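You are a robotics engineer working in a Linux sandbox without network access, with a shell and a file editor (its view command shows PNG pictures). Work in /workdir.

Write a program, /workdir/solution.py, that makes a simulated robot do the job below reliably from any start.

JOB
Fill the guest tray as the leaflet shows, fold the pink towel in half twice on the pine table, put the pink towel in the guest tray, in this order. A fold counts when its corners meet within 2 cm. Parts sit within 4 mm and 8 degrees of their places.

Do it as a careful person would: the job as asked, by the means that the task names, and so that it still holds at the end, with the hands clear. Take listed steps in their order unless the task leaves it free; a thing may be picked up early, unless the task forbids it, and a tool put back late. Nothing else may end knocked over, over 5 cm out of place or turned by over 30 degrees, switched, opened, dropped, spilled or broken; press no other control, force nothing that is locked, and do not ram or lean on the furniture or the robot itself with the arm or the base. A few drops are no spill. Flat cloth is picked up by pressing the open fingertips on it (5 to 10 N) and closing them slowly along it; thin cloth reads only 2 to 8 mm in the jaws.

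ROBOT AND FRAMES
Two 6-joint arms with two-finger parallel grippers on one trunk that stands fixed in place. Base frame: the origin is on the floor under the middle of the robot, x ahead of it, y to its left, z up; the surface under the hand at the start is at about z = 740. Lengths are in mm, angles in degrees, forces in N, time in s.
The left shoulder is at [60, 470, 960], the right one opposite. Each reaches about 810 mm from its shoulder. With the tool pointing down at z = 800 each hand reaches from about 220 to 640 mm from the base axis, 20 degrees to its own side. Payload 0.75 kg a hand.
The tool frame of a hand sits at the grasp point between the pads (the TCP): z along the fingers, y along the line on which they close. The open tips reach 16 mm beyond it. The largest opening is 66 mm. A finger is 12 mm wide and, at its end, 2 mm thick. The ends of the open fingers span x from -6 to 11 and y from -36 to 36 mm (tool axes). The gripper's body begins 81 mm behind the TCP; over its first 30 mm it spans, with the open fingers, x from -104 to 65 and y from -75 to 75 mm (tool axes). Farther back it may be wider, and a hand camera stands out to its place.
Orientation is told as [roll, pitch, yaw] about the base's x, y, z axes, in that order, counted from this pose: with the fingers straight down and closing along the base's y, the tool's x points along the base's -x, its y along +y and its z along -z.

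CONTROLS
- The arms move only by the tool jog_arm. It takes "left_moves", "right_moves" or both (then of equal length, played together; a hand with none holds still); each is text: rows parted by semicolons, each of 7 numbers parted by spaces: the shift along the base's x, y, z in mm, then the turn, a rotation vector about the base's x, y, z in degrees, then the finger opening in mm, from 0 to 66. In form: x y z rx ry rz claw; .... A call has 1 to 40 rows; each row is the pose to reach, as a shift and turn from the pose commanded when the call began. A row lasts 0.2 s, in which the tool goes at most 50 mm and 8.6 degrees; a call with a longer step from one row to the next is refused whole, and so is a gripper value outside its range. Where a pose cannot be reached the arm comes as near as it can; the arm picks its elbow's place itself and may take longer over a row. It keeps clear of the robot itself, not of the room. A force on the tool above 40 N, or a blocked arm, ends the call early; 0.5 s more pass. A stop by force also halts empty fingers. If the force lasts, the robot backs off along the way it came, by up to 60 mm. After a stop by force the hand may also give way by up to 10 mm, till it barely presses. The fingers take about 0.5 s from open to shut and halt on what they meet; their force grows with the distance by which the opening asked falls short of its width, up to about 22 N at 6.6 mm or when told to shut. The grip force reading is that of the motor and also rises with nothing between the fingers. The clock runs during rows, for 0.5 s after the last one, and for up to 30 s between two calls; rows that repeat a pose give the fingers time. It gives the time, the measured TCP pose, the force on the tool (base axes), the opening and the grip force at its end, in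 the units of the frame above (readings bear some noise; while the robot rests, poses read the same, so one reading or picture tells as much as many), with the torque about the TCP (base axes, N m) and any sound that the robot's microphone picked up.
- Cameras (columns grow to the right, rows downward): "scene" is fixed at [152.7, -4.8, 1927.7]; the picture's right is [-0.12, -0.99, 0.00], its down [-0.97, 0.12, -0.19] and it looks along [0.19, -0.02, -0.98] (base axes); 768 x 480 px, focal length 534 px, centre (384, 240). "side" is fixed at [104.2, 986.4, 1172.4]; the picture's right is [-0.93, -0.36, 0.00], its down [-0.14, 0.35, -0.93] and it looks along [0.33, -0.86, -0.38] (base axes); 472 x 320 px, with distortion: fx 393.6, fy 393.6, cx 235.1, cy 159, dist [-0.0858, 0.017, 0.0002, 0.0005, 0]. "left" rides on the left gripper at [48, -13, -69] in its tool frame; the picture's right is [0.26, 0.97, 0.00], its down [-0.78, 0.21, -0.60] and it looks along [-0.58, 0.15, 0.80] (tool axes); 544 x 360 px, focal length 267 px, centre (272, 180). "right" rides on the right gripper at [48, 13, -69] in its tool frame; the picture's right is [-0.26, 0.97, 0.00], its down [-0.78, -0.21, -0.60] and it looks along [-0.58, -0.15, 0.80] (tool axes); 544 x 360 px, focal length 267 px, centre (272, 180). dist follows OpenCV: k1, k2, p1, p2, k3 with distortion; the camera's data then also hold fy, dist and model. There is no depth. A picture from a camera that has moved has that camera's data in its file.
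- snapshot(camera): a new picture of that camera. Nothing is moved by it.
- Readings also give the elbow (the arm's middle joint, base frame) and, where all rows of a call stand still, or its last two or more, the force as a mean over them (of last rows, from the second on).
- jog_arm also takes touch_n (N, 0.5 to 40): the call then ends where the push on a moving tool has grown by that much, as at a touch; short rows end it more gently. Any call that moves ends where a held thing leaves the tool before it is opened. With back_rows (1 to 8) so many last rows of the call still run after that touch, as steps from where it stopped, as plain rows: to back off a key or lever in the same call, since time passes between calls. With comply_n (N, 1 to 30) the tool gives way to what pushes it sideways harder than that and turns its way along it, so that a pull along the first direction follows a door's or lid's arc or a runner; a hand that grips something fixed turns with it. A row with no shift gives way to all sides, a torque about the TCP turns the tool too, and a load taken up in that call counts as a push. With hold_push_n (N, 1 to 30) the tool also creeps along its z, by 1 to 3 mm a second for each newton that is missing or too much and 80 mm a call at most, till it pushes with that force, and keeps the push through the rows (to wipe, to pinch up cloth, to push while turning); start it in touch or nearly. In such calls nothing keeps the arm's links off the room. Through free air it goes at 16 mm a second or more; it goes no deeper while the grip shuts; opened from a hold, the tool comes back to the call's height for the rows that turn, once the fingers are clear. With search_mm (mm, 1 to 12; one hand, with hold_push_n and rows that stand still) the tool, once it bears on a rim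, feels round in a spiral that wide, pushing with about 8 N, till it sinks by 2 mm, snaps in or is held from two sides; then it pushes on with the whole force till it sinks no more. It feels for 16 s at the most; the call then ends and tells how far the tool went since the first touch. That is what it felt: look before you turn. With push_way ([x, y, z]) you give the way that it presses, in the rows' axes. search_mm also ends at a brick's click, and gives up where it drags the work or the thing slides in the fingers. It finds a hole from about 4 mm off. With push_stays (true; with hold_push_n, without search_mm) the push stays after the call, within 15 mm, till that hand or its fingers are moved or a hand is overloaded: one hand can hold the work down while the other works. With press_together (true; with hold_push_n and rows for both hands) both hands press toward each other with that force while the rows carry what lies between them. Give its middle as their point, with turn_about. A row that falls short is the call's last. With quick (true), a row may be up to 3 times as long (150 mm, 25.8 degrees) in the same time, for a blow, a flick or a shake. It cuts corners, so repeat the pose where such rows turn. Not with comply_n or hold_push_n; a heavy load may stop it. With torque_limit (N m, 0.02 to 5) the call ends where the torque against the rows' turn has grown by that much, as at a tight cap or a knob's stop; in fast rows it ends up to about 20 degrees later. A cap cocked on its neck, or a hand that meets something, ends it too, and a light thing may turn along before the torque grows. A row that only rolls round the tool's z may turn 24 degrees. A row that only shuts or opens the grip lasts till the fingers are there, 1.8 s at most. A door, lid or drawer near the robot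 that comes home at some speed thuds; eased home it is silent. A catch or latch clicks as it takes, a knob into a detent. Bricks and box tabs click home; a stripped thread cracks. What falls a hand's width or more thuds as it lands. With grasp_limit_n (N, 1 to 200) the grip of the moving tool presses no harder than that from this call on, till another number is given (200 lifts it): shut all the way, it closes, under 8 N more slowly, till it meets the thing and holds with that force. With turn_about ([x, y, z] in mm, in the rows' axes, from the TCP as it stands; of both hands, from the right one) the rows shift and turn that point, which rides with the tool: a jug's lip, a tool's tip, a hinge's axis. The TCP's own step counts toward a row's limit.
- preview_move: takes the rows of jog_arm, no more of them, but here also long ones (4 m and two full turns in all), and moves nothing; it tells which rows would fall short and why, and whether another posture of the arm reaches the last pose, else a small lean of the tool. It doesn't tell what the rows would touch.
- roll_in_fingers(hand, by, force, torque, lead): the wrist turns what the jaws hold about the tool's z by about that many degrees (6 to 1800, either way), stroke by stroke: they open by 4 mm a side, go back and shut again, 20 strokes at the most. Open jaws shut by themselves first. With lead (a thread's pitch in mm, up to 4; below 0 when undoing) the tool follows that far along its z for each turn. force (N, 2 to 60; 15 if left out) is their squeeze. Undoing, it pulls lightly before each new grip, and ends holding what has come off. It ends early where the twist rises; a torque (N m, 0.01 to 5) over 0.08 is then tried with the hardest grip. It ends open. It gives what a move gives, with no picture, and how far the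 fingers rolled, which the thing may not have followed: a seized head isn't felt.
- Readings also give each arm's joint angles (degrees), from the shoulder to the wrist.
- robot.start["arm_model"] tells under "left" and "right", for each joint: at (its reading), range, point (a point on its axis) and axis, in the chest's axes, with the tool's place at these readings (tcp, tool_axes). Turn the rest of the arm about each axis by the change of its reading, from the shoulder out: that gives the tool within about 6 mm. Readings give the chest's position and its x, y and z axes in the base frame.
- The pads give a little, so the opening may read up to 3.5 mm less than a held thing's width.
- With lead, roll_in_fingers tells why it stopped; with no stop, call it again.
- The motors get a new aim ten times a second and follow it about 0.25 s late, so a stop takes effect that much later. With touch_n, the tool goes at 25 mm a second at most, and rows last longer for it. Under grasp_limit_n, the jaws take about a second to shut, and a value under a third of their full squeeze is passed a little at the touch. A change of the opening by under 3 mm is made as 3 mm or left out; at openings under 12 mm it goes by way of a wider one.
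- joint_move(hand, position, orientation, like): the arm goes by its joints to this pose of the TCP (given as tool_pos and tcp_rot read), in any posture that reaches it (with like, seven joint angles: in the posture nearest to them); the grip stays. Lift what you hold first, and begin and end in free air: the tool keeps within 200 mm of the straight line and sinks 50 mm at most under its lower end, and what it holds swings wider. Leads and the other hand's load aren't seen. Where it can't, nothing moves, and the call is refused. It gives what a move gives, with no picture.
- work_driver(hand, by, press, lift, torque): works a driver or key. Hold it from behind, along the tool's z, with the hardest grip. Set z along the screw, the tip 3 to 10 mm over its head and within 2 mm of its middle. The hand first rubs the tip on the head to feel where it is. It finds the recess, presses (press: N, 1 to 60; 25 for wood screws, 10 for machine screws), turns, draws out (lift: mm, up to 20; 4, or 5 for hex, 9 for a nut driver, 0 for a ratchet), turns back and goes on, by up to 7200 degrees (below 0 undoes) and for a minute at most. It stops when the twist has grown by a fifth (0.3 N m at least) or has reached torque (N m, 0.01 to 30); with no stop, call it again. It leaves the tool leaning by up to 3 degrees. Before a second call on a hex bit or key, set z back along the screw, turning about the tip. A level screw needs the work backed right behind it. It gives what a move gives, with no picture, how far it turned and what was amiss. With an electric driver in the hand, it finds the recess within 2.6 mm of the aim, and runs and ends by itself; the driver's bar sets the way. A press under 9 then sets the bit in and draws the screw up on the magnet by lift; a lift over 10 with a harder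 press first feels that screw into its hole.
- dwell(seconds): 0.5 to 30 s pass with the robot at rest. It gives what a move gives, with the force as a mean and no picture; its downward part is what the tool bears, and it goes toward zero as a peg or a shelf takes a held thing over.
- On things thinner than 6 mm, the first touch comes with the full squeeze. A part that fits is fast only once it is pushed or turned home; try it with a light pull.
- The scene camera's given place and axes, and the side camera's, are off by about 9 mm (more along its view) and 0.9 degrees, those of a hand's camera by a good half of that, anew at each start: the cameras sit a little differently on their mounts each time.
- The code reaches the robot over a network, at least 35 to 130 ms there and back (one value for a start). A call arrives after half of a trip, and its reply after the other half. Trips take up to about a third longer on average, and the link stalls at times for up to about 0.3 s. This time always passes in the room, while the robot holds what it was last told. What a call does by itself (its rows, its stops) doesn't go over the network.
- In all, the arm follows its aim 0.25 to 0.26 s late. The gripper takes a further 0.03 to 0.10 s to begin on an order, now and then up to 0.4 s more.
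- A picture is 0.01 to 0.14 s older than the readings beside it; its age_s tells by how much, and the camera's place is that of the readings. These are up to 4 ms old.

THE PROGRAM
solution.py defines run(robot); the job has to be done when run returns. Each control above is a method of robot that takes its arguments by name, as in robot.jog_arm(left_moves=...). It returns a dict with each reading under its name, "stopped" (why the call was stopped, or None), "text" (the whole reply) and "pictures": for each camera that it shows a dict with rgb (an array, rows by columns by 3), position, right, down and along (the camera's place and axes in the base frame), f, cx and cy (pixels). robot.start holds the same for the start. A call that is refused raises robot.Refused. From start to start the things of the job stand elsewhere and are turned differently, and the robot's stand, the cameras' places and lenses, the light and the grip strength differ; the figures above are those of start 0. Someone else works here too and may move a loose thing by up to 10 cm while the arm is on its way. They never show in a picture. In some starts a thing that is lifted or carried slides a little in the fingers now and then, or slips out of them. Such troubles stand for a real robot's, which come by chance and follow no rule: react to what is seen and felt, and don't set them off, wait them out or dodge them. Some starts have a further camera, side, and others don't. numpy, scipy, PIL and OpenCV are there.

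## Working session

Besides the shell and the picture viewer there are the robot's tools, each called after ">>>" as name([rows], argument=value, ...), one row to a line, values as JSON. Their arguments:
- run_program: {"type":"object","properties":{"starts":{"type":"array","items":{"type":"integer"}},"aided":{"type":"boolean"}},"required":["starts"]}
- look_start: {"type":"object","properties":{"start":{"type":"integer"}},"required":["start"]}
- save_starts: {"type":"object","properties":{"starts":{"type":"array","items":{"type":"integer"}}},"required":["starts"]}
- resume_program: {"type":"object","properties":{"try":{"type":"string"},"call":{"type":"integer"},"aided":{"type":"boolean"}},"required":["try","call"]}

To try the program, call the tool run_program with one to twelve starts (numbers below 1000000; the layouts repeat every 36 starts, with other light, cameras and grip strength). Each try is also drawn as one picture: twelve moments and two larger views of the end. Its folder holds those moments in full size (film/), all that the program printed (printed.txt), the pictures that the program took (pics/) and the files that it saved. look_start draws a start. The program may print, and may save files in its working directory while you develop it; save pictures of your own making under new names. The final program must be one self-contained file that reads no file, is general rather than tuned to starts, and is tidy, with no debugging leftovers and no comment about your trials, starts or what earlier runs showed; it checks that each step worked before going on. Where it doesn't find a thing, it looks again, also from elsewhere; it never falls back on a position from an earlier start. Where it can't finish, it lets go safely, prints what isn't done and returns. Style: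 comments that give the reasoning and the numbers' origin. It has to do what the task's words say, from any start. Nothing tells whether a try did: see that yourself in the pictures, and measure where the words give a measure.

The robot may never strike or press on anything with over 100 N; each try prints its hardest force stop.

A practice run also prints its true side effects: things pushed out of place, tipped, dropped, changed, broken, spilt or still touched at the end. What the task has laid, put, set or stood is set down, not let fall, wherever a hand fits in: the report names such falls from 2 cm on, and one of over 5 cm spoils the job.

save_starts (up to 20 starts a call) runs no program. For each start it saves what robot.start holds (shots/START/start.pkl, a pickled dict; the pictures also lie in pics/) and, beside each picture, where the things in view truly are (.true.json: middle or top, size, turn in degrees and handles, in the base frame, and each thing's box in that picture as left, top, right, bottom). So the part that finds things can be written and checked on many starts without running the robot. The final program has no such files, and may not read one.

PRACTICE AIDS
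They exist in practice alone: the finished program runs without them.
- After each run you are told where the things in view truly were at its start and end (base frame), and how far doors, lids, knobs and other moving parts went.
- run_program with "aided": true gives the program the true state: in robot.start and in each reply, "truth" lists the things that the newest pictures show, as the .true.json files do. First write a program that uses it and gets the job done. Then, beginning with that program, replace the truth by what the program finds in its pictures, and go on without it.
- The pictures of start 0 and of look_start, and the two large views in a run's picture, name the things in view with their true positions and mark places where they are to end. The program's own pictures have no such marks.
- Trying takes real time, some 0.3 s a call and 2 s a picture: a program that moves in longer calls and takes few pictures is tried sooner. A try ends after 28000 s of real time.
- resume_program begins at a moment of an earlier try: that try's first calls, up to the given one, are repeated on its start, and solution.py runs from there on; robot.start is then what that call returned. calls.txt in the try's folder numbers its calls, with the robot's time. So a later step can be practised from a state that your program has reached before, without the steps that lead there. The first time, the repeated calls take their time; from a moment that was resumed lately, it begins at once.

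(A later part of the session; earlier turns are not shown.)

```bash
cd /workdir; ls; wc -l src/* dev/*.py; cat src/70_towel.py
```

```text
__pycache__
dev
pics
runs
shots
solution.py
src
start0
view
   351 src/10_motion.py
    74 src/20_shapes.py
   494 src/30_vision.py
   168 src/40_table.py
   399 src/50_parts.py
   133 src/60_cloth.py
   468 src/70_towel.py
    58 dev/base.py
    16 dev/cal_dish.py
    16 dev/cal_dish2.py
    20 dev/cal_tray.py
    22 dev/cal_tray2.py
    22 dev/col.py
    19 dev/col2.py
    11 dev/crop.py
     4 dev/ed.py
    15 dev/endcheck.py
    36 dev/exp1.py
    37 dev/exp10.py
    25 dev/exp11.py
    32 dev/exp12.py
    22 dev/exp13.py
    45 dev/exp14.py
    26 dev/exp15.py
    40 dev/exp16.py
     9 dev/exp17.py
     9 dev/exp18.py
    29 dev/exp19.py
    22 dev/exp2.py
    23 dev/exp20.py
    28 dev/exp21.py
     7 dev/exp22.py
     4 dev/exp23.py
     8 dev/exp3.py
     6 dev/exp4.py
    22 dev/exp5.py
    69 dev/exp6.py
    25 dev/exp7.py
    21 dev/exp8.py
    36 dev/exp9.py
    11 dev/fits.py
    76 dev/hooks.py
    10 dev/hp.py
    18 dev/jt.py
    28 dev/jt2.py
     9 dev/jt3.py
    18 dev/leaf.py
    11 dev/main.py
     9 dev/mont.py
     9 dev/mv.py
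    12 dev/near.py
    19 dev/off.py
    21 dev/offt.py
    21 dev/pics.py
    32 dev/pin.py
    36 dev/replay.py
    13 dev/rp.py
    53 dev/sc.py
    16 dev/show.py
     8 dev/sl.py
     8 dev/stops.py
    23 dev/t1.py
    24 dev/t10.py
    10 dev/t11.py
    19 dev/t12.py
    15 dev/t13.py
    16 dev/t14.py
    11 dev/t15.py
    20 dev/t16.py
     9 dev/t17.py
     8 dev/t18.py
    23 dev/t19.py
    34 dev/t2.py
    14 dev/t20.py
    20 dev/t21.py
    10 dev/t22.py
     7 dev/t23.py
     7 dev/t24.py
    14 dev/t25.py
    17 dev/t26.py
    13 dev/t27.py
    14 dev/t28.py
    34 dev/t29.py
    12 dev/t3.py
    12 dev/t30.py
     7 dev/t31.py
     8 dev/t4.py
    11 dev/t5.py
    11 dev/t6.py
    31 dev/t7.py
    10 dev/t8.py
    12 dev/t9.py
    11 dev/tile.py
    22 dev/top.py
     8 dev/tr.py
     6 dev/trace.py
    28 dev/ts.py
    70 dev/tw.py
    68 dev/tw2.py
    76 dev/vis.py
  4074 total


# --------------------------------------------------------------------------
# Spreading, folding and stowing the towel
# --------------------------------------------------------------------------

TIPS = np.array([2.5, 0.0, TIP])         # the middle between the fingertips, in tool axes
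# The towel is strung out along this x, from where it hangs to where the left hand ends.
STRING_X, HANG_Y, STRING_END = 390.0, -10.0, 480.0
# How far inside a tip or an edge the inner finger pins the cloth. Less slips out.
STRIP_DEPTH, EDGE_DEPTH, TIP_DEPTH, PACKET_DEPTH = 30.0, 38.0, 40.0, 48.0
# How far along an edge from its corner one layer is held, and the strip and the
# packet. These are held near enough to their middle to hang straight.
BESIDE, ASIDE = 20.0, 55.0


def tips(hand):
    return hand.place + hand.axes @ TIPS


def over(spot, axes, height, opening=0.0):
    """The pose with the fingertips round a spot, the lower one so high over the table."""
    lowest = (np.vstack([finger_section(side, opening, 0) for side in (-1, 1)]) @ axes[2]).min()
    return at_height(spot - axes @ TIPS, TABLE_Z + height - lowest), axes


class Stance:
    """Where a hand holds cloth, with the jaws closing along `inward`. The fingers
    point that way by one of the `leans`, the first if possible. With flip = -1
    the cloth has been turned over, so that the fingers have changed sides."""

    def __init__(self, spot, inward, leans, flip=1, opening=0.0, height=0.0):
        self.spot, self.inward, self.leans, self.flip = spot, inward, leans, flip
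        self.opening, self.height = opening, height

    def axes(self, way, tilt, lean):
        return rot_vec(lean * np.cross(self.inward, UP)) @ tool_axes(heading(self.inward) + 90 * way * self.flip, tilt)


class Folder:
    """The towel begins as a heap, in which no corner can be told. But the lowest
    point of a hanging cloth is a corner, and the lowest point when it hangs by
    a corner is the opposite one. From those two it is spread, then folded."""

    def __init__(self, table):
        self.table, self.rig, self.world = table, table.rig, table.world
        self.folds = 0                       # 3 once it has been laid in the tray
        self.rounds = self.mishaps = 0       # the latter counts failed rounds in a row

    @property
    def home(self):
        """Where the near right corner is to lie: within both hands' reach, and clear of the tray."""
        return np.array([320.0, max(-8, self.table.tray.corners()[:, 1].max() + 80), TABLE_Z])

    # ---- holding cloth

    def strain(self, hand, stance, axes, heights):
        pose = over(stance.spot, axes, stance.height, stance.opening)
        # The robot keeps its hands off its own platform, which ends at x = 250.
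        if not (hand.can_reach(*pose) and hand.can_reach(*raised(pose, 40))) or (pose[0] - 60 * axes[:, 2])[0] < 256:
            return np.inf
        if self.table.clearance(gripper_points(hand, stance.opening), raised(pose, 1), heights) < 0:
            return np.inf
        q = hand.joints(*pose) - hand.zero
        return 0.03 * abs(q[5]) + 0.5 * np.maximum([abs(q[5]) - 145, 50 - q[2], 25 - q[4], abs(q[3]) - 80], 0).sum()

    def choose(self, hand, *stances):
        """The cheapest tool axes for one hold through these stances, and their cost. A tilt
        about the closing line gains reach; it is the same in all, or the cloth would be wrung."""
        heights, best = self.table.heights(heap=0), (np.inf, None)
        for tilt, way in sorted(itertools.product(range(-44, 45, 4), (1, -1)), key=lambda pair: abs(pair[0])):
            cost, chosen = abs(tilt), []
            for stance in stances:
                if cost < best[0]:
                    options = [(abs(lean - stance.leans[0]), stance.axes(way, tilt, lean)) for lean in stance.leans]
                    more, axes = min(((more + self.strain(hand, stance, axes, heights), axes) for more, axes in options),
                                     key=lambda pair: pair[0])
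                    cost, chosen = cost + more, chosen + [axes]
            if cost < best[0]:
                best = (cost, chosen)
        return best

    def plan(self, hand, *stances):
        cost, chosen = self.choose(hand, *stances)
        if cost == np.inf:
            raise Failed("the towel lies out of the %s hand's reach" % hand.name)
        log('  plan',hand.name,'cost %.0f'%cost,[(round(np.degrees(np.arcsin(a[:,2]@s.inward))),np.int32(hand.joints(*over(s.spot,a,0))).tolist()) for a,s in zip(chosen,stances)])
        return chosen

    def pinch(self, strokes, depth, force=7.0):
        """The inner finger pins the cloth so deep inside an edge, while the outer one
        sweeps over the table and lifts the edge against it. Each hand's stroke is
        the edge, the way inward, and the (axes, opening) of each row."""
        rig = self.rig
        rows = {hand: [(*over(edge + inward * (depth - abs(axes[:, 1] @ inward) * opening / 2), axes, 1, opening), opening)
                       for axes, opening in steps] for hand, (edge, inward, steps) in strokes.items()}
        self.table.travel({hand: (*raised(poses[0], 45), poses[0][2]) for hand, poses in rows.items()}, 20)
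        for hand, poses in rows.items():
            rig.approach(hand, raised(poses[0], 3))
        # Five rows give the push time to find the table, whose height is known to 3 mm.
        rig.play({hand: poses[:1] * 4 + poses + poses[-1:] for hand, poses in rows.items()}, False,
                 hold_push_n=force, push_way=[0, 0, -1])
        rig.expect({})
        if any(hand.opening for hand in rows):
            rig.grip({hand: 0 for hand in rows}, 3)
        log('  closed',[(h.width,round((tips(h)-e)@u),round(tips(h)[2]-740)) for h,(e,u,s) in strokes.items()])
        for hand in rows:
            rig.jump(hand, *raised(hand.pose(), 30))
        self.check(*rows)

    @staticmethod
    def closing(axes, opening):
        return [(axes, width) for width in np.linspace(opening, 0, 9)]

    def check(self, *hands):
        """One layer reads 2.2 mm or more in the jaws."""
        if self.rig.stopped:
            raise Failed(self.rig.stopped)
        for hand in hands:
            if hand.width < 1.0:
                raise Failed("the %s hand has lost the towel" % hand.name)

    def haul(self, paths, step=28.0):
        self.rig.move(paths, step, free=False)
        self.check(*paths)
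        self.rig.expect({hand: path[-1] for hand, path in paths.items()})

    def release(self, outward):
        """The pinch in reverse: the inner finger stays, and the cloth unrolls after the outer one."""
        self.rig.play({hand: [(at_height(hand.place + way * opening / 2, hand.place[2] + abs(hand.axes[2, 1]) * opening / 2),
                               hand.axes, opening) for opening in (11, 22, 33, 44)] for hand, way in outward.items()}, False)
        # On its way out, the inner finger brushes down a flap that has stayed upright.
        self.rig.move({hand: [(hand.place + 22 * way + 2 * UP, hand.axes), (hand.place + 30 * way + 60 * UP, hand.axes)]
                       for hand, way in outward.items()}, 15, free=False)

    def inspect(self, goals):
        """Measure each hand's corner from close by, with the wrist as it will be at work."""
        self.table.travel({hand: (*self.table.look_pose(hand, corner.place + 30 * corner.inward, axes, 190), OPEN)
                           for hand, (corner, axes) in goals.items()}, 20)
        for hand, (corner, _) in goals.items():
            view = self.world.look(hand.name)
            was=corner.place
            corner.fit(view, 20)
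            n=corner.fit(view, 8)
            log('  inspect',hand.name,n,corner.place-was,cerr(corner))
            if n < (1 if self.mishaps else 2):
                raise Failed("a corner of the towel is not where it was")

    # ---- spreading

    def take_tip(self, hand, shape, ways):
        """Pinch the outline's farthest point in the first of these ways that the hand
        can reach. Returns whether there was one."""
        for way in ways:
            tip, inward = shape.tip(toward(way))
            if self.take(hand, tip, inward):
                return True
        return False

    def take(self, hand, edge, inward, height=0.0):
        cost, chosen = self.choose(hand, Stance(edge + 10 * inward, inward, (5, 10, 15, 20), opening=56, height=height))
        if cost < np.inf:
            log('  take',hand.name,edge,heading(inward),'cost %.0f'%cost)
            self.pinch({hand: (edge, inward, self.closing(chosen[0], 56))}, TIP_DEPTH)
        return cost < np.inf

    def fetch(self, shape):
        """What only the right hand can reach, it brings to the middle of the table."""
        right, middle = self.rig.right, shape.outline.mean(0)
        if not (self.take_tip(right, shape, range(90, 450, 45))
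                or any(self.take(right, middle - 10 * toward(way), toward(way), BOARD_Z) for way in (90, 45, 135, 0))):
            raise Failed("the towel lies out of reach")
        self.haul({right: [raised(right.pose(), 200), over(right.place, tool_axes(right.bearing(right.place), 25), 420)]})
        self.put_down(right, np.array([STRING_X, 90, TABLE_Z]))

    def put_down(self, hand, spot):
        axes = tool_axes(hand.bearing(spot), 30)
        self.rig.move({hand: [over(spot, axes, height) for height in (max(tips(hand)[2] - TABLE_Z, 50), 50)]}, 28, free=False)
        self.rig.grip({hand: 40}, 2)
        self.rig.move({hand: [raised(hand.pose(), 70)]}, 20)

    def string_out(self):
        """Let the towel hang from the left hand, and lay it down as a rope along y."""
        left = self.rig.left
        top, end = np.array([STRING_X, HANG_Y, TABLE_Z + DIAGONAL + 35]), np.array([STRING_X, STRING_END, TABLE_Z + 25])
        hanging, upright = tool_axes(left.bearing(top), 20), tool_axes(0)
        self.haul({left: [raised(left.pose(), 150), (top, hanging)]}, 35)
        self.rig.robot.dwell(seconds=1)
        self.haul({left: [(top - 25 * UP, hanging), (top + 330 * LEFT - 400 * UP, upright), (end, upright)]})

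    def take_diagonal(self, shape):
        """Get two opposite corners into the hands. Returns how much cloth is between them."""
        left, right = self.rig.hands
        # Each round begins elsewhere on the outline, so that a tangle is not met the same way twice.
        if not self.take_tip(left, shape, 125 + 105 * self.rounds + np.arange(0, 360, 30)):
            self.fetch(shape)
            raise Failed("the towel had to be fetched")
        for _ in range(4):
            self.string_out()
            shape = Shape(self.world.look("scene"))
            length = norm((shape.tip(-LEFT)[0] - tips(left))[:2])
            show(self.table,'strung %.0f'%length)
            if length > DIAGONAL - TIP_DEPTH - 25:
                if not self.take_tip(right, shape, [-90]):
                    break
                return length - TIP_DEPTH
            self.release({left: LEFT})
            if not self.take_tip(left, shape, [-90]):
                break
        raise Failed("no two opposite corners of the towel were found")

    def pair(self, axes, x, height, span):
        """A pose for each hand, so far apart along y, over the towel's place."""
        middle = self.home[1] + LENGTH / 2
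        return {hand: over(np.array([x, middle + hand.side * span / 2, 0]), axes[hand], height) for hand in self.rig.hands}

    def haul_pair(self, axes, *legs):
        poses = [self.pair(axes, *leg) for leg in legs]
        self.haul({hand: [pose[hand] for pose in poses] for hand in self.rig.hands})

    def swing_pair(self, axes, *rows):
        poses = [self.pair(axes, *row) for row in rows]
        self.rig.play({hand: [pose[hand] for pose in poses] for hand in self.rig.hands}, False, quick=True)
        self.check(*self.rig.hands)

    def lay_out(self, axes, span, *legs):
        """Let the towel hang between the hands, just clear of the table, then sweep it away from the
        robot and go on through these (x, height). At 325 mm/s the lower edge trails; slowly, it tucks under."""
        if tips(self.rig.left)[2] < TABLE_Z + 200:
            self.haul_pair(axes, (410, 200, span - 20))
        self.haul_pair(axes, (340, 335, span - 15), (260, 330, span), (255, 290, span))
        self.rig.robot.dwell(seconds=1)
        self.swing_pair(axes, *((x, height, span) for x, height in ((320, 245), (385, 200), (440, 165), (475, 142), (495, 130))))
        self.haul_pair(axes, *((x, height, span) for x, height in legs))

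    def lay_triangles(self, span):
        """Laid down by its diagonal, the towel is two triangles, one partly on the other. Returns
        the upper one's apex, and the hand whose corner shares a short edge with that."""
        rig, (left, right) = self.rig, self.rig.hands
        axes = {left: tool_axes(0, 5), right: tool_axes(0, 20)}
        for slack in (90, 200):
            # Slack and a shake let both triangles drop; taut, they would stay rolled up.
            self.haul_pair(axes, (420, 250, span - 110), (410, 380 + slack / 3, span - slack))
            self.swing_pair(axes, *((410 + x, 380 + slack / 3 + z, span - slack) for x, z in ([(60, -40)] * 2 + [(-50, 30)] * 2) * 2 + [(0, 0)]))
            self.lay_out(axes, span - 10, (515, 80), (530, 35))
            shape = Shape(self.world.look("scene"))
            apexes = {hand: shape.tip(toward(180 - 35 * hand.side))[0] for hand in rig.hands}
            show(self.table,'triangle')
            for hand in shape.uppermost(apexes):
                edges = np.array([at_height(tips(other), TABLE_Z) - apexes[hand] for other in (self.partner(hand), hand)])
                apex = Corner(apexes[hand], unit(edges), LAYER)
                ok=shape.has(apex,20)
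                log('  apex',hand.name,np.int32(np.linalg.norm(edges, axis=1)),ok,round(apex.gap),cerr(apex))
                if ok and (np.abs(np.linalg.norm(edges, axis=1) - [LENGTH - 45, WIDTH - 50]) < [60, 100]).all():
                    return apex, hand
        raise Failed("the towel has not opened")

    def partner(self, hand):
        return self.rig.right if hand is self.rig.left else self.rig.left

    def spread(self, shape):
        """Get a long edge into the hands, and lay the towel out by it."""
        apex, taker = self.lay_triangles(self.take_diagonal(shape))
        keeper = self.partner(taker)
        edge, inward = apex.beside(0, BESIDE + 2)
        end = Stance(self.home + [200, LENGTH / 2 + taker.side * (LENGTH / 2 - 21), 0], level([-1, -taker.side, 0]), (6, 12, 0), -1, height=25)
        taking, laying = self.plan(taker, Stance(edge + 10 * inward, inward, (4, 8, 12), opening=56), end)
        self.haul({taker: [over(tips(taker), taker.axes, 12)]})
        self.release({taker: taker.side * LEFT})
        self.pinch({taker: (edge, inward, self.closing(taking, 56))}, TIP_DEPTH)
        self.lay_out({taker: laying, keeper: keeper.axes}, LENGTH - 60, (510, 70), (520, 25))
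        self.release({taker: -end.inward, keeper: keeper.side * LEFT})

    # ---- folding

    def home_corners(self):
        """The two near corners as they are meant to lie."""
        return {self.rig.right: Corner(self.home, [LEFT, AHEAD], LAYER),
                self.rig.left: Corner(self.home + LENGTH * LEFT, [AHEAD, -LEFT], LAYER)}

    @staticmethod
    def near_edge(hand, corner):
        """Where a hand holds the near edge beside its corner, and the way into the cloth there."""
        return corner.beside(0 if hand.side < 0 else 1, BESIDE)

    def landing(self, hand, corner):
        """Where a hand lets go of a corner, so that it falls on this one."""
        edge, inward = self.near_edge(hand, corner)
        return Stance(edge + 26 * inward - 5 * LEFT, inward, (-15, -10), height=16)

    def first_stances(self, hand, corner):
        edge, inward = self.near_edge(hand, corner)
        return Stance(edge + 14 * inward, inward, (5, 9), opening=48), self.landing(hand, self.home_corners()[hand])

    def first_fold(self, held):
        """Pick the towel up by the corners of a long edge, lay half of it down, and bring
        those corners back onto the other two. That makes a strip along y."""
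        rig = self.rig
        plans = {hand: self.plan(hand, *self.first_stances(hand, corner)) for hand, corner in held.items()}
        seen = {hand: corner.place for hand, corner in held.items()}
        self.inspect({hand: (corner, plans[hand][0]) for hand, corner in held.items()})
        self.pinch({hand: (*self.near_edge(hand, corner), self.closing(plans[hand][0], 48)) for hand, corner in held.items()},
                   EDGE_DEPTH)
        axes, span = {hand: plans[hand][1] for hand in rig.hands}, norm(tips(rig.left) - tips(rig.right)) - 10
        for _ in range(3):
            self.lay_out(axes, span, (495, 100))
            shape, lower = Shape(self.world.look("scene")), self.home_corners()
            ok=[shape.has(corner, 45) for corner in lower.values()]
            show(self.table,'half %s %s'%(ok,[(c.place,round(c.gap),cerr(c)) for c in lower.values()]))
            if all(ok) and self.long_edge(lower):
                break
        else:
            raise Failed("the towel does not hang flat")
        for hand in rig.hands:    # the scene camera errs here as it did at the corners now held
            lower[hand].place = lower[hand].place + held[hand].place - seen[hand]
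        # The hands stop short, where the lower corners still show, since those may have been dragged.
        self.haul({hand: [over(self.landing(hand, corner).spot + short * AHEAD, axes[hand], height)
                          for short, height in ((90, 92), (60, 66), (35, 38))] for hand, corner in lower.items()}, 20)
        for hand, corner in lower.items():
            was=corner.place
            n=corner.fit(self.world.look(hand.name), 16, (44, 80) if hand is rig.left else (80, 44))
            log('  hover',hand.name,n,corner.place-was,cerr(corner))
        ends = {hand: self.landing(hand, corner) for hand, corner in lower.items()}
        self.haul({hand: [over(end.spot, axes[hand], end.height + more) for more in (10, 0)] for hand, end in ends.items()}, 12)
        log('  landed',[(np.round(h.place-over(e.spot,axes[h],e.height)[0],1).tolist(),h.width) for h,e in ends.items()]); show(self.table,'landed')
        self.release({hand: -end.inward for hand, end in ends.items()})

    def turn_over(self, hand, goal):
        """Swing the held end of the strip through an arch, a little lower than half the strip is long."""
        start, path = tips(hand), []
        for t in np.linspace(0, 1, 15)[1:]:
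            done = (1 - np.cos(np.pi * t)) / 4 + t / 2
            path.append(over(start + done * (goal[0] + goal[1] @ TIPS - start), hand.between(hand.pose(), goal, done)[1],
                             150 * np.sin(np.pi * t) + 20 + 16 * t))
        self.rig.play({hand: path}, False)
        self.check(hand)

    def second_fold(self, corners):
        """The left end goes onto the right one. Only the left hand reaches both."""
        left = self.rig.left

        def stances():
            (edge, inward), (target, back) = corners[3].beside(0, ASIDE), corners[0].beside(1, ASIDE)
            # Carrying shifts the upper layers outward by about 10 mm, so they are laid 5 mm short.
            return (Stance(edge + 10 * inward, inward, (14,), opening=44),
                    Stance(target + 25 * back, back, (15, 10, 5, 0, -5, -10), -1, height=18))

        taking, laying = self.plan(left, *stances())
        self.inspect({left: (corners[0], laying)})
        self.inspect({left: (corners[3], taking)})
        source, target = stances()
        taking, laying = self.plan(left, source, target)
        self.pinch({left: (*corners[3].beside(0, ASIDE), self.closing(taking, 44))}, STRIP_DEPTH, 5)
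        show(self.table,'pinched')
        self.turn_over(left, over(target.spot, laying, 0))
        self.haul({left: [over(target.spot, laying, 18)]}, 8)
        log('  landed',left.place-over(target.spot,laying,18)[0],left.width)
        self.release({left: -target.inward})

    def stow(self, corner):
        """Take the packet by its open end, which locks the corners together, and lay it along the bay."""
        right, tray = self.rig.right, self.table.tray
        ahead = level(tray.pose()[1][:, 0])
        # The grip is 35 mm inside the packet's end and 15 mm beside its middle.
        spot = tray.place + tray.pose()[1] @ (TOWEL_BAY[0] + [42 - LENGTH / 4, WIDTH / 4 + 2 - ASIDE, 0])

        def plan():
            edge, inward = corner.beside(1, ASIDE)
            return self.plan(right, Stance(edge + 20 * inward, inward, (20,), opening=60),
                             Stance(edge + 38 * inward, inward, (45, 41, 37), opening=30),
                             Stance(spot, ahead, (25, 20, 15, 10, 5), height=22))

        self.inspect({right: (corner, plan()[0])})
        first, last, laying = plan()
        edge, inward = corner.beside(1, ASIDE)
        # The hand leans over as it closes, so that one tip stays on the table and the other on the 20 mm stack.
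        stroke = [blend((edge, first), (edge, last), t)[1] for t in np.linspace(0, 1, 7) ** 1.5]
        self.pinch({right: (edge, inward, [(axes, 20 / abs(axes[2, 1])) for axes in stroke])}, PACKET_DEPTH, 5)
        show(self.table,'scooped')
        start, upright = tips(right), rot_z(heading(inward) - heading(ahead)) @ laying
        self.haul({right: [over(start + 30 * inward, upright, 120), over(start + 110 * inward, upright, 250)]}, 20)
        self.haul({right: [over(spot + 205 * ahead, laying, 255)]}, 22)
        show(self.table,'hanging'); film(self.table,'side')
        self.haul({right: [over(spot + along * ahead, laying, height) for along, height in ((200, 205), (50, 70), (0, 35), (0, 22))]}, 20)
        show(self.table,'laid')
        self.rig.grip({right: right.width + 18}, 2)
        self.rig.move({right: [(right.place - 25 * ahead + 22 * UP, right.axes), (right.place - 30 * ahead + 80 * UP, right.axes)]}, 10)

    # ---- judging, and the next step

    @staticmethod
    def long_edge(corners):
        one, other = corners.values()
        return bool(one and other) and abs(norm(one.place - other.place) - LENGTH) < 28

    @staticmethod
    def measures(shape, corners, length, width):
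        """Whether the towel lies as a rectangle of this size along y and x, with all four corners."""
        if None in corners:
            return False
        sides = [norm(corners[k].place - corners[k - 1].place) for k in range(4)]
        log('  sides',np.int32(sides),'area %.2f'%(shape.area/length/width))
        return (max(abs(sides[0] - length), abs(sides[2] - length) - 15, abs(sides[1] - width), abs(sides[3] - width)) < 22
                and 0.93 < shape.area / (length * width) < 1.2)

    def is_stowed(self, shape):
        inside = (shape.outline - self.table.tray.place) @ self.table.tray.pose()[1] - TOWEL_BAY[0]
        return (np.abs(inside[:, :2]) < TOWEL_BAY[1] + 12).all() and 0.9 < shape.area / (LENGTH * WIDTH / 4) < 1.4

    def step(self, shape):
        """Do what comes next for the towel as it lies."""
        left, right = self.rig.hands
        corners = shape.corners(LAYER * 2 ** min(self.folds, 2))
        show(self.table,'STEP folds %d area %.2f %s'%(self.folds,shape.area/LENGTH/WIDTH,[c and round(c.gap) for c in corners]))
        if self.mishaps > 2:                 # as it lies, it is no use trying again
            corners = [None] * 4
        if self.folds == 2 and self.measures(shape, corners, LENGTH / 2 + 8, WIDTH / 2 + 8):
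            checkpoint('fold2_%d'%self.rounds,self)
            self.stow(corners[0])
            self.folds = 3
            return
        if self.folds == 1 and self.measures(shape, corners, LENGTH, WIDTH / 2 + 4):
            checkpoint('fold1_%d'%self.rounds,self)
            self.second_fold(corners)
            self.folds = 2
            return
        self.folds = 0
        near = {right: corners[0], left: corners[3]}
        if (shape.area > 0.7 * LENGTH * WIDTH and self.long_edge(near)
                and all(self.choose(hand, *self.first_stances(hand, corner))[0] < np.inf for hand, corner in near.items())):
            checkpoint('flat_%d'%self.rounds,self)
            self.first_fold(near)
            self.folds = 1
            return
        self.spread(shape)

    def recover(self):
        """After a mishap: lay down what is still held."""
        for hand in self.rig.hands:
            if hand.opening == 0 and hand.width < 1.0:
                self.rig.grip({hand: 40})
                self.rig.move({hand: [raised(hand.pose(), 50)]}, 20)
        holding = [hand for hand in self.rig.hands if hand.opening == 0]
        for hand in holding:
            high = tips(hand)[2] > TABLE_Z + 70
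            if high:
                self.put_down(hand, np.array([STRING_X + 30, 150 + 130 * hand.side, TABLE_Z]))
            else:
                self.rig.move({hand: [over(tips(hand), hand.axes, 8)]}, 10, free=False)
                self.release({hand: level(self.centre - tips(hand)) * -1})

    def work(self):
        trouble = "it does not come to lie as it should"
        for self.rounds in range(24):
            view = self.table.overview()
            self.table.follow(view, self.table.tray)
            shape = Shape(view)
            self.centre = shape.outline.mean(0)
            if self.folds == 3 and self.is_stowed(shape):
                return
            try:
                self.step(shape)
                self.mishaps = 0
            except Failed as failure:
                trouble, self.mishaps = str(failure), (self.mishaps + 1) % 4
                log('FAILED',trouble)
                self.recover()
        raise Failed("the towel is not %s: %s" % ("folded" if self.folds < 2 else "in the tray", trouble))
```

```bash
cd /workdir; cat src/10_motion.py
```

```text
import copy
import itertools

import cv2
import numpy as np
from scipy import ndimage, optimize
from scipy.spatial import ConvexHull
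from scipy.spatial.transform import Rotation

TABLE_Z = 740.0
UP = np.array([0.0, 0.0, 1.0])


class Failed(Exception):
    """A step that did not work out; the message says which."""


# --------------------------------------------------------------------------
# Geometry and kinematics
# --------------------------------------------------------------------------

DOWN = np.diag([-1.0, 1.0, -1.0])    # tool axes at roll = pitch = yaw = 0
# Link sizes, read off robot.start["arm_model"].
UPPER_ARM = np.array([60.0, 0.0, 300.0])
FOREARM = 300.0
WRIST_TO_TCP = 199.7
TIP = 16.0                           # the fingertips reach this far past the TCP
OPEN = 66.0


def unit(v):
    v = np.asarray(v, float)
    return v / (np.linalg.norm(v, axis=-1, keepdims=True) + 1e-12)


def norm(v):
    return float(np.linalg.norm(v))


def wrap(angle, period=360.0):
    return (angle + period / 2) % period - period / 2


def heading(v):
    return float(np.degrees(np.arctan2(v[1], v[0])))


def toward(angle):
    a = np.radians(angle)
    return np.array([np.cos(a), np.sin(a), 0.0])


def at_height(p, z):
    return np.array([p[0], p[1], z], float)


def rot_z(angle):
    c, s = np.cos(np.radians(angle)), np.sin(np.radians(angle))
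    return np.array([[c, -s, 0], [s, c, 0], [0, 0, 1]])


def rot_y(angle):
    c, s = np.cos(np.radians(angle)), np.sin(np.radians(angle))
    return np.array([[c, 0, s], [0, 1, 0], [-s, 0, c]])


def rot_vec(v):
    return cv2.Rodrigues(np.radians(np.asarray(v, float)))[0]


def turn_between(a, b):
    """Rotation vector in degrees, base axes, that takes axes a to axes b."""
    return Rotation.from_matrix(b @ a.T).as_rotvec(degrees=True)


def tool_axes(yaw, tilt=0.0, spin=0.0):
    """Fingers lean by tilt toward the heading yaw. Without spin they close
    level, across that heading, and the hand's camera looks along it."""
    return rot_z(yaw) @ rot_y(-tilt) @ rot_z(spin) @ DOWN


class Hand:
    """One arm: its kinematics, what has been learnt about its errors, and
    its latest readings."""

    def __init__(self, name, start):
        self.name = name
        self.side = 1 if name == "left" else -1
        self.shoulder = (np.array(start["arm_model"][name]["point"][1])
                         + start["chest position"])
        self.zero = np.zeros(6)          # true joint angles minus read ones
        self.shift = np.zeros(3)         # the shoulder's true place minus the told one
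        self.lag_bias = np.zeros((2, 6))
        self.forward = np.ones(6, int)   # the way that each joint last went
        self.extra = np.zeros(6)         # the lag that lag_band did not foresee, last time in free air
        self.opening = OPEN              # as commanded
        self.read(start)
        self.command = self.q            # the joint angles of the commanded pose
        self.in_step = False             # whether that is known exactly

    def read(self, reply):
        axes = Rotation.from_euler("xyz", reply[self.name + "_tcp_rot"], degrees=True).as_matrix() @ DOWN
        rough = np.delete(reply[self.name + "_joint angles"], 2)
        # The tool's pose is told more finely than the joints, except with the arm straight.
        fine = self.joints(reply[self.name + "_tool_pos"] + self.shift, axes, rough)
        self.q = fine if fine is not None and np.abs(fine - rough).max() < 1 else rough
        self.width = reply[self.name + "_width"]
        self.force = np.array(reply[self.name + "_contact_force"])

    def chain(self, q):
        """Elbow, wrist, TCP and tool axes at the joint angles q."""
        axes = rot_z(-self.side * q[0]) @ rot_y(q[1])
        elbow = self.shoulder + axes @ UPPER_ARM
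        axes = axes @ rot_y(q[2])
        wrist = elbow + FOREARM * axes[:, 2]
        axes = axes @ rot_z(-self.side * q[3]) @ rot_y(q[4]) @ rot_z(-self.side * q[5])
        return elbow, wrist, wrist + WRIST_TO_TCP * axes[:, 2], axes

    def tool(self, q):
        return self.chain(q)[2:]

    def joints(self, p, axes, like=None):
        """Joint angles for a tool pose, elbow up, or None beyond the reach."""
        w = np.asarray(p) - WRIST_TO_TCP * axes[:, 2] - self.shoulder
        d, upper = norm(w), norm(UPPER_ARM)
        if not 60 < d < upper + FOREARM:
            return None
        aim = np.degrees(np.arctan2(norm(w[:2]), w[2]))
        lift = aim - np.degrees(np.arccos((upper ** 2 + d * d - FOREARM ** 2) / (2 * upper * d))
                                + np.arctan2(UPPER_ARM[0], UPPER_ARM[2]))
        fore = aim + np.degrees(np.arccos((FOREARM ** 2 + d * d - upper ** 2) / (2 * FOREARM * d)))
        m = (rot_z(heading(w)) @ rot_y(fore)).T @ axes
        roll, pitch = heading(m[:, 2]), np.degrees(np.arccos(np.clip(m[2, 2], -1, 1)))
        spin = heading(((rot_z(roll) @ rot_y(pitch)).T @ m)[:, 0])
        s = -self.side
        q = np.array([s * heading(w), lift, fore - lift, s * roll, pitch, s * spin])
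        if like is not None and abs(wrap(q[3] - like[3])) > 90:
            q[3:] = wrap(q[3] + 180), -q[4], wrap(q[5] + 180)    # the mirrored wrist
        return q

    def can_reach(self, p, axes):
        """Within the joint ranges of arm_model by a margin, and off the
        straight elbow and straight wrist, where small moves need large turns."""
        q = self.joints(p, axes)
        if q is None:
            return False
        q = q - self.zero
        return bool(-45 < q[1] < 66 and 42 < q[2] < 160 and abs(q[3]) < 100
                    and 10 < q[4] < 120 and abs(q[5]) < 168)

    def can_pass(self, p, axes):
        """Whether rows may lead through this pose. Near a straight wrist the arm would flip over."""
        q = self.joints(p, axes)
        return q is None or bool(q[2] < 165 and abs(q[3]) < 110 and q[4] > 9)

    def leaned(self, p, axes):
        """These tool axes, leant away from the shoulder no more than it takes
        to bring p within reach. The wrist then comes up to 200 mm nearer."""
        outward = unit(np.asarray(p) - self.shoulder)
        pivot = unit(np.cross(axes[:, 2], outward))
        for angle in np.arange(0, np.degrees(np.arccos(np.clip(axes[:, 2] @ outward, -1, 1))) + 1):
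            leant = rot_vec(angle * pivot) @ axes
            q = self.joints(p, leant)
            if q is not None and q[1] - self.zero[1] < 67.5 and q[2] > 39:
                return leant
        raise Failed("the %s hand cannot reach %s" % (self.name, np.round(p)))

    def pose(self):
        """Where the TCP truly is, and the tool's axes."""
        return self.tool(self.q + self.zero)

    @property
    def place(self):
        return self.pose()[0]

    @property
    def axes(self):
        return self.pose()[1]

    def bearing(self, p):
        return heading(np.asarray(p)[:2] - self.shoulder[:2])

    def between(self, a, b, t):
        """A fraction t of the way from pose a to pose b. The tool turns the
        way round that keeps the wrist off its stop, which lies straight back."""
        first, last = (wrap(heading(axes[:, 1]) - 90 - self.bearing(p)) + self.bearing(p) for p, axes in (a[:2], b[:2]))
        rest = turn_between(rot_z(last - first) @ a[1], b[1])
        return a[0] + t * (b[0] - a[0]), rot_vec(t * rest) @ rot_z(t * (last - first)) @ a[1]

    def lag_band(self, q):
        """Command minus angle at which each joint slides backward (row 0) and
        forward (row 1). Measured by stepping the joints to and fro; the
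        shoulder's share grows with the lever of the arm's weight."""
        elbow, wrist = self.chain(q)[:2]
        lever = norm((elbow - self.shoulder)[:2]) + norm((wrist - self.shoulder)[:2])
        return self.lag_bias + [[-0.17, -0.5 - 0.0033 * lever, -0.6, -0.17, -0.33, -0.12],
                                [0.17, 0.3 - 0.00103 * lever, 0.18, 0.17, 0.02, 0.2]]


def blend(a, b, t):
    """The pose a fraction t of the straight way from pose a to pose b."""
    return a[0] + t * (np.asarray(b[0]) - a[0]), rot_vec(t * turn_between(a[1], b[1])) @ a[1]


def rows_needed(a, b, step, turn=7.0):
    return max(1, int(np.ceil(max(norm(np.asarray(b[0]) - a[0]) / step, norm(turn_between(a[1], b[1])) / turn))))


class Rig:
    """Moves the hands through true poses and takes pictures."""

    def __init__(self, robot):
        self.robot = robot
        self.left, self.right = Hand("left", robot.start), Hand("right", robot.start)
        self.hands = (self.left, self.right)
        self.stopped, self.short = None, False

    def note(self, reply):
        for hand in self.hands:
            hand.read(reply)
        self.stopped = reply["stopped"]
        self.short = "hand out of reach" in reply["text"]    # which ends the call for both hands
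        self.time = reply["time"]

    def jump(self, hand, p, axes):
        """Go by the joints to a pose in free air. Unlike the rows, this order
        is absolute, so afterwards the commanded pose is known exactly."""
        command = hand.joints(p, hand.leaned(p, axes)) - hand.zero
        p, axes = hand.tool(command)
        angles = Rotation.from_matrix(axes @ DOWN).as_euler("xyz", degrees=True)
        try:
            self.note(self.robot.joint_move(hand=hand.name, position=(p - hand.shift).tolist(),
                                            orientation=angles.tolist(), like=np.insert(command, 2, 0).tolist()))
        except self.robot.Refused as refusal:
            raise Failed(str(refusal)) from None
        hand.command, hand.in_step, hand.extra = command, not self.stopped, np.zeros(6)

    def play(self, paths, free=True, **options):
        """Run each hand through its list of poses, one pose a row; a third
        entry in a pose sets the opening. Every joint is commanded ahead of
        its aim by the lag at which it begins to slide, since the dead band
        would otherwise cost up to 25 mm at the tool. `free` says that nothing
        is touched, so that the lag at the end can be learnt from."""
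        commands, ends, each = {}, {}, np.arange(6)
        for hand, path in paths.items():
            q, last = hand.q, hand.place
            commands[hand] = [(*hand.tool(hand.command), hand.opening)]
            for pose in path:
                aim = hand.joints(pose[0], hand.leaned(pose[0], pose[1]), q + hand.zero) - hand.zero
                # Turning back costs more in accuracy than a quarter of a degree is worth.
                goes = np.abs(aim - q) > np.where((aim > q) == hand.forward, 0.1, 0.25)
                hand.forward, q = np.where(goes, aim > q, hand.forward), np.where(goes, aim, q)
                hand.extra, last = hand.extra * np.exp(-norm(pose[0] - last) / 200), pose[0]
                command = aim + hand.lag_band(aim)[hand.forward, each] + hand.extra
                commands[hand].append((*hand.tool(command), pose[2] if len(pose) > 2 else commands[hand][-1][2]))
            ends[hand] = (command, np.abs(aim - hand.q) > 1)
        self.send(commands, options)
        for hand, (command, moved) in ends.items():
            hand.command = command
            if self.stopped:
                # The command was cut short and has been set to where the tool is.
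                hand.command, hand.in_step = hand.q, False
            elif self.short or options.get("hold_push_n"):
                # The robot has changed the command, to keep clear of itself or to keep up the push.
                hand.command, hand.in_step = hand.q + hand.lag_band(hand.q)[hand.forward, each], False
            elif free:
                unforeseen = command - hand.q - hand.lag_band(hand.q)[hand.forward, each]
                if hand.in_step:
                    learnt = 0.2 * moved * np.clip(unforeseen, -0.6, 0.6)
                    hand.lag_bias[hand.forward, each] += learnt
                else:    # most likely the command was not what it was taken for
                    learnt = 0.7 * moved * unforeseen
                    hand.command = command - learnt
                hand.extra = np.clip(unforeseen - learnt, -1.5, 1.5)

    def send(self, commands, options):
        """Send lists of commanded poses, each beginning with the present one."""
        fine = {hand: poses[:1] for hand, poses in commands.items()}
        stretch = 3 if options.get("quick") else 1
        for k in range(1, len(next(iter(commands.values())))):
            # A row may go 50 mm and 8.6 degrees at most.
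            n = max(rows_needed(c[k - 1], c[k], 49 * stretch, 8.4 * stretch) for c in commands.values())
            for hand, c in commands.items():
                fine[hand] += [(*blend(c[k - 1], c[k], i / n), c[k][2]) for i in range(1, n + 1)]
        for first in range(0, len(next(iter(fine.values()))) - 1, 40):
            rows = {}
            for hand, poses in fine.items():
                p0, axes0, _ = poses[first]
                part = poses[first + 1:first + 41]
                rows[hand.name + "_moves"] = "; ".join(
                    " ".join("%.3f" % v for v in (*(p - p0), *turn_between(axes0, axes), opening))
                    for p, axes, opening in part)
                hand.opening = part[-1][2]
            self.note(self.robot.jog_arm(**rows, **options))
            if self.stopped:
                return

    def move(self, goals, step=35.0, free=True, **options):
        """Move in straight lines through each hand's list of poses, the hands
        in step, by about `step` mm a row, easing into the last pose."""
        paths = {hand: [] for hand in goals}
        last = {hand: hand.pose() for hand in goals}
        legs = len(next(iter(goals.values())))
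        for k in range(legs):
            n = max(rows_needed(last[hand], poses[k], step) for hand, poses in goals.items())
            parts = np.arange(1, n + 1) / n
            if k == legs - 1 and max(norm(poses[k][0] - last[hand][0]) for hand, poses in goals.items()) > 12 * n:
                parts = np.insert(parts, n - 1, 1 - 0.3 / n)
            for hand, poses in goals.items():
                paths[hand] += [blend(last[hand], poses[k], t) + tuple(poses[k][2:]) for t in parts]
                last[hand] = poses[k]
        self.play(paths, free, **options)

    def expect(self, goals):
        """Make sure that the last move ran to its end and got there."""
        if self.stopped:
            raise Failed(self.stopped)
        for hand, pose in goals.items():
            if norm(hand.place - pose[0]) > 25:
                raise Failed("the %s hand fell short of its aim" % hand.name)

    def approach(self, hand, pose):
        """Come down onto a pose from 16 mm above and a little aside, so that
        the shoulder's joints and the elbow all arrive in a definite direction."""
        wrist = pose[0] - WRIST_TO_TCP * pose[1][:, 2] - hand.shoulder
        aside = rot_z(heading(wrist)) @ [4.5 if wrist[2] > 0 else -4.5, 4, 0]
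        self.play({hand: [(pose[0] + height * UP + share * aside, pose[1])
                          for height, share in ((14, 1), (16, 1), (9, 0.5), (3, 0), (0, 0))]})

    def settle(self, hand, pose, within=1.0, tries=3):
        """Approach a pose again until the hand is no further off than `within`,
        or twice that in height; returns how far off it is. A joint that turns back
        for a small step misses by up to 5 mm, but the same approach repeats to 0.7 mm."""
        for left in range(tries, -1, -1):
            off = norm((hand.place - pose[0]) * [1, 1, 0.5])
            if off <= within or not left:
                return off
            self.approach(hand, pose)

    def grip(self, openings, rows=1, relax=False, **options):
        """Change the openings evenly over some rows. The arms keep their push or,
        to relax, give it up. The gripper leaves out steps of under 3 mm."""
        commands, ends = {}, {}
        for hand, opening in openings.items():
            ends[hand] = hand.q + hand.lag_band(hand.q).mean(0) if relax else hand.command
            first = np.clip(hand.width if opening > hand.opening else hand.opening, 0, OPEN)
            commands[hand] = [(*hand.tool(hand.command), hand.opening)] + [(*hand.tool(ends[hand]), hand.opening)] * relax
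            commands[hand] += [(*hand.tool(ends[hand]), w) for w in np.linspace(first, opening, rows + 1)[1:]]
        self.send(commands, options)
        for hand, command in ends.items():
            hand.command, hand.in_step = (hand.q, False) if self.stopped else (command, hand.in_step)
```

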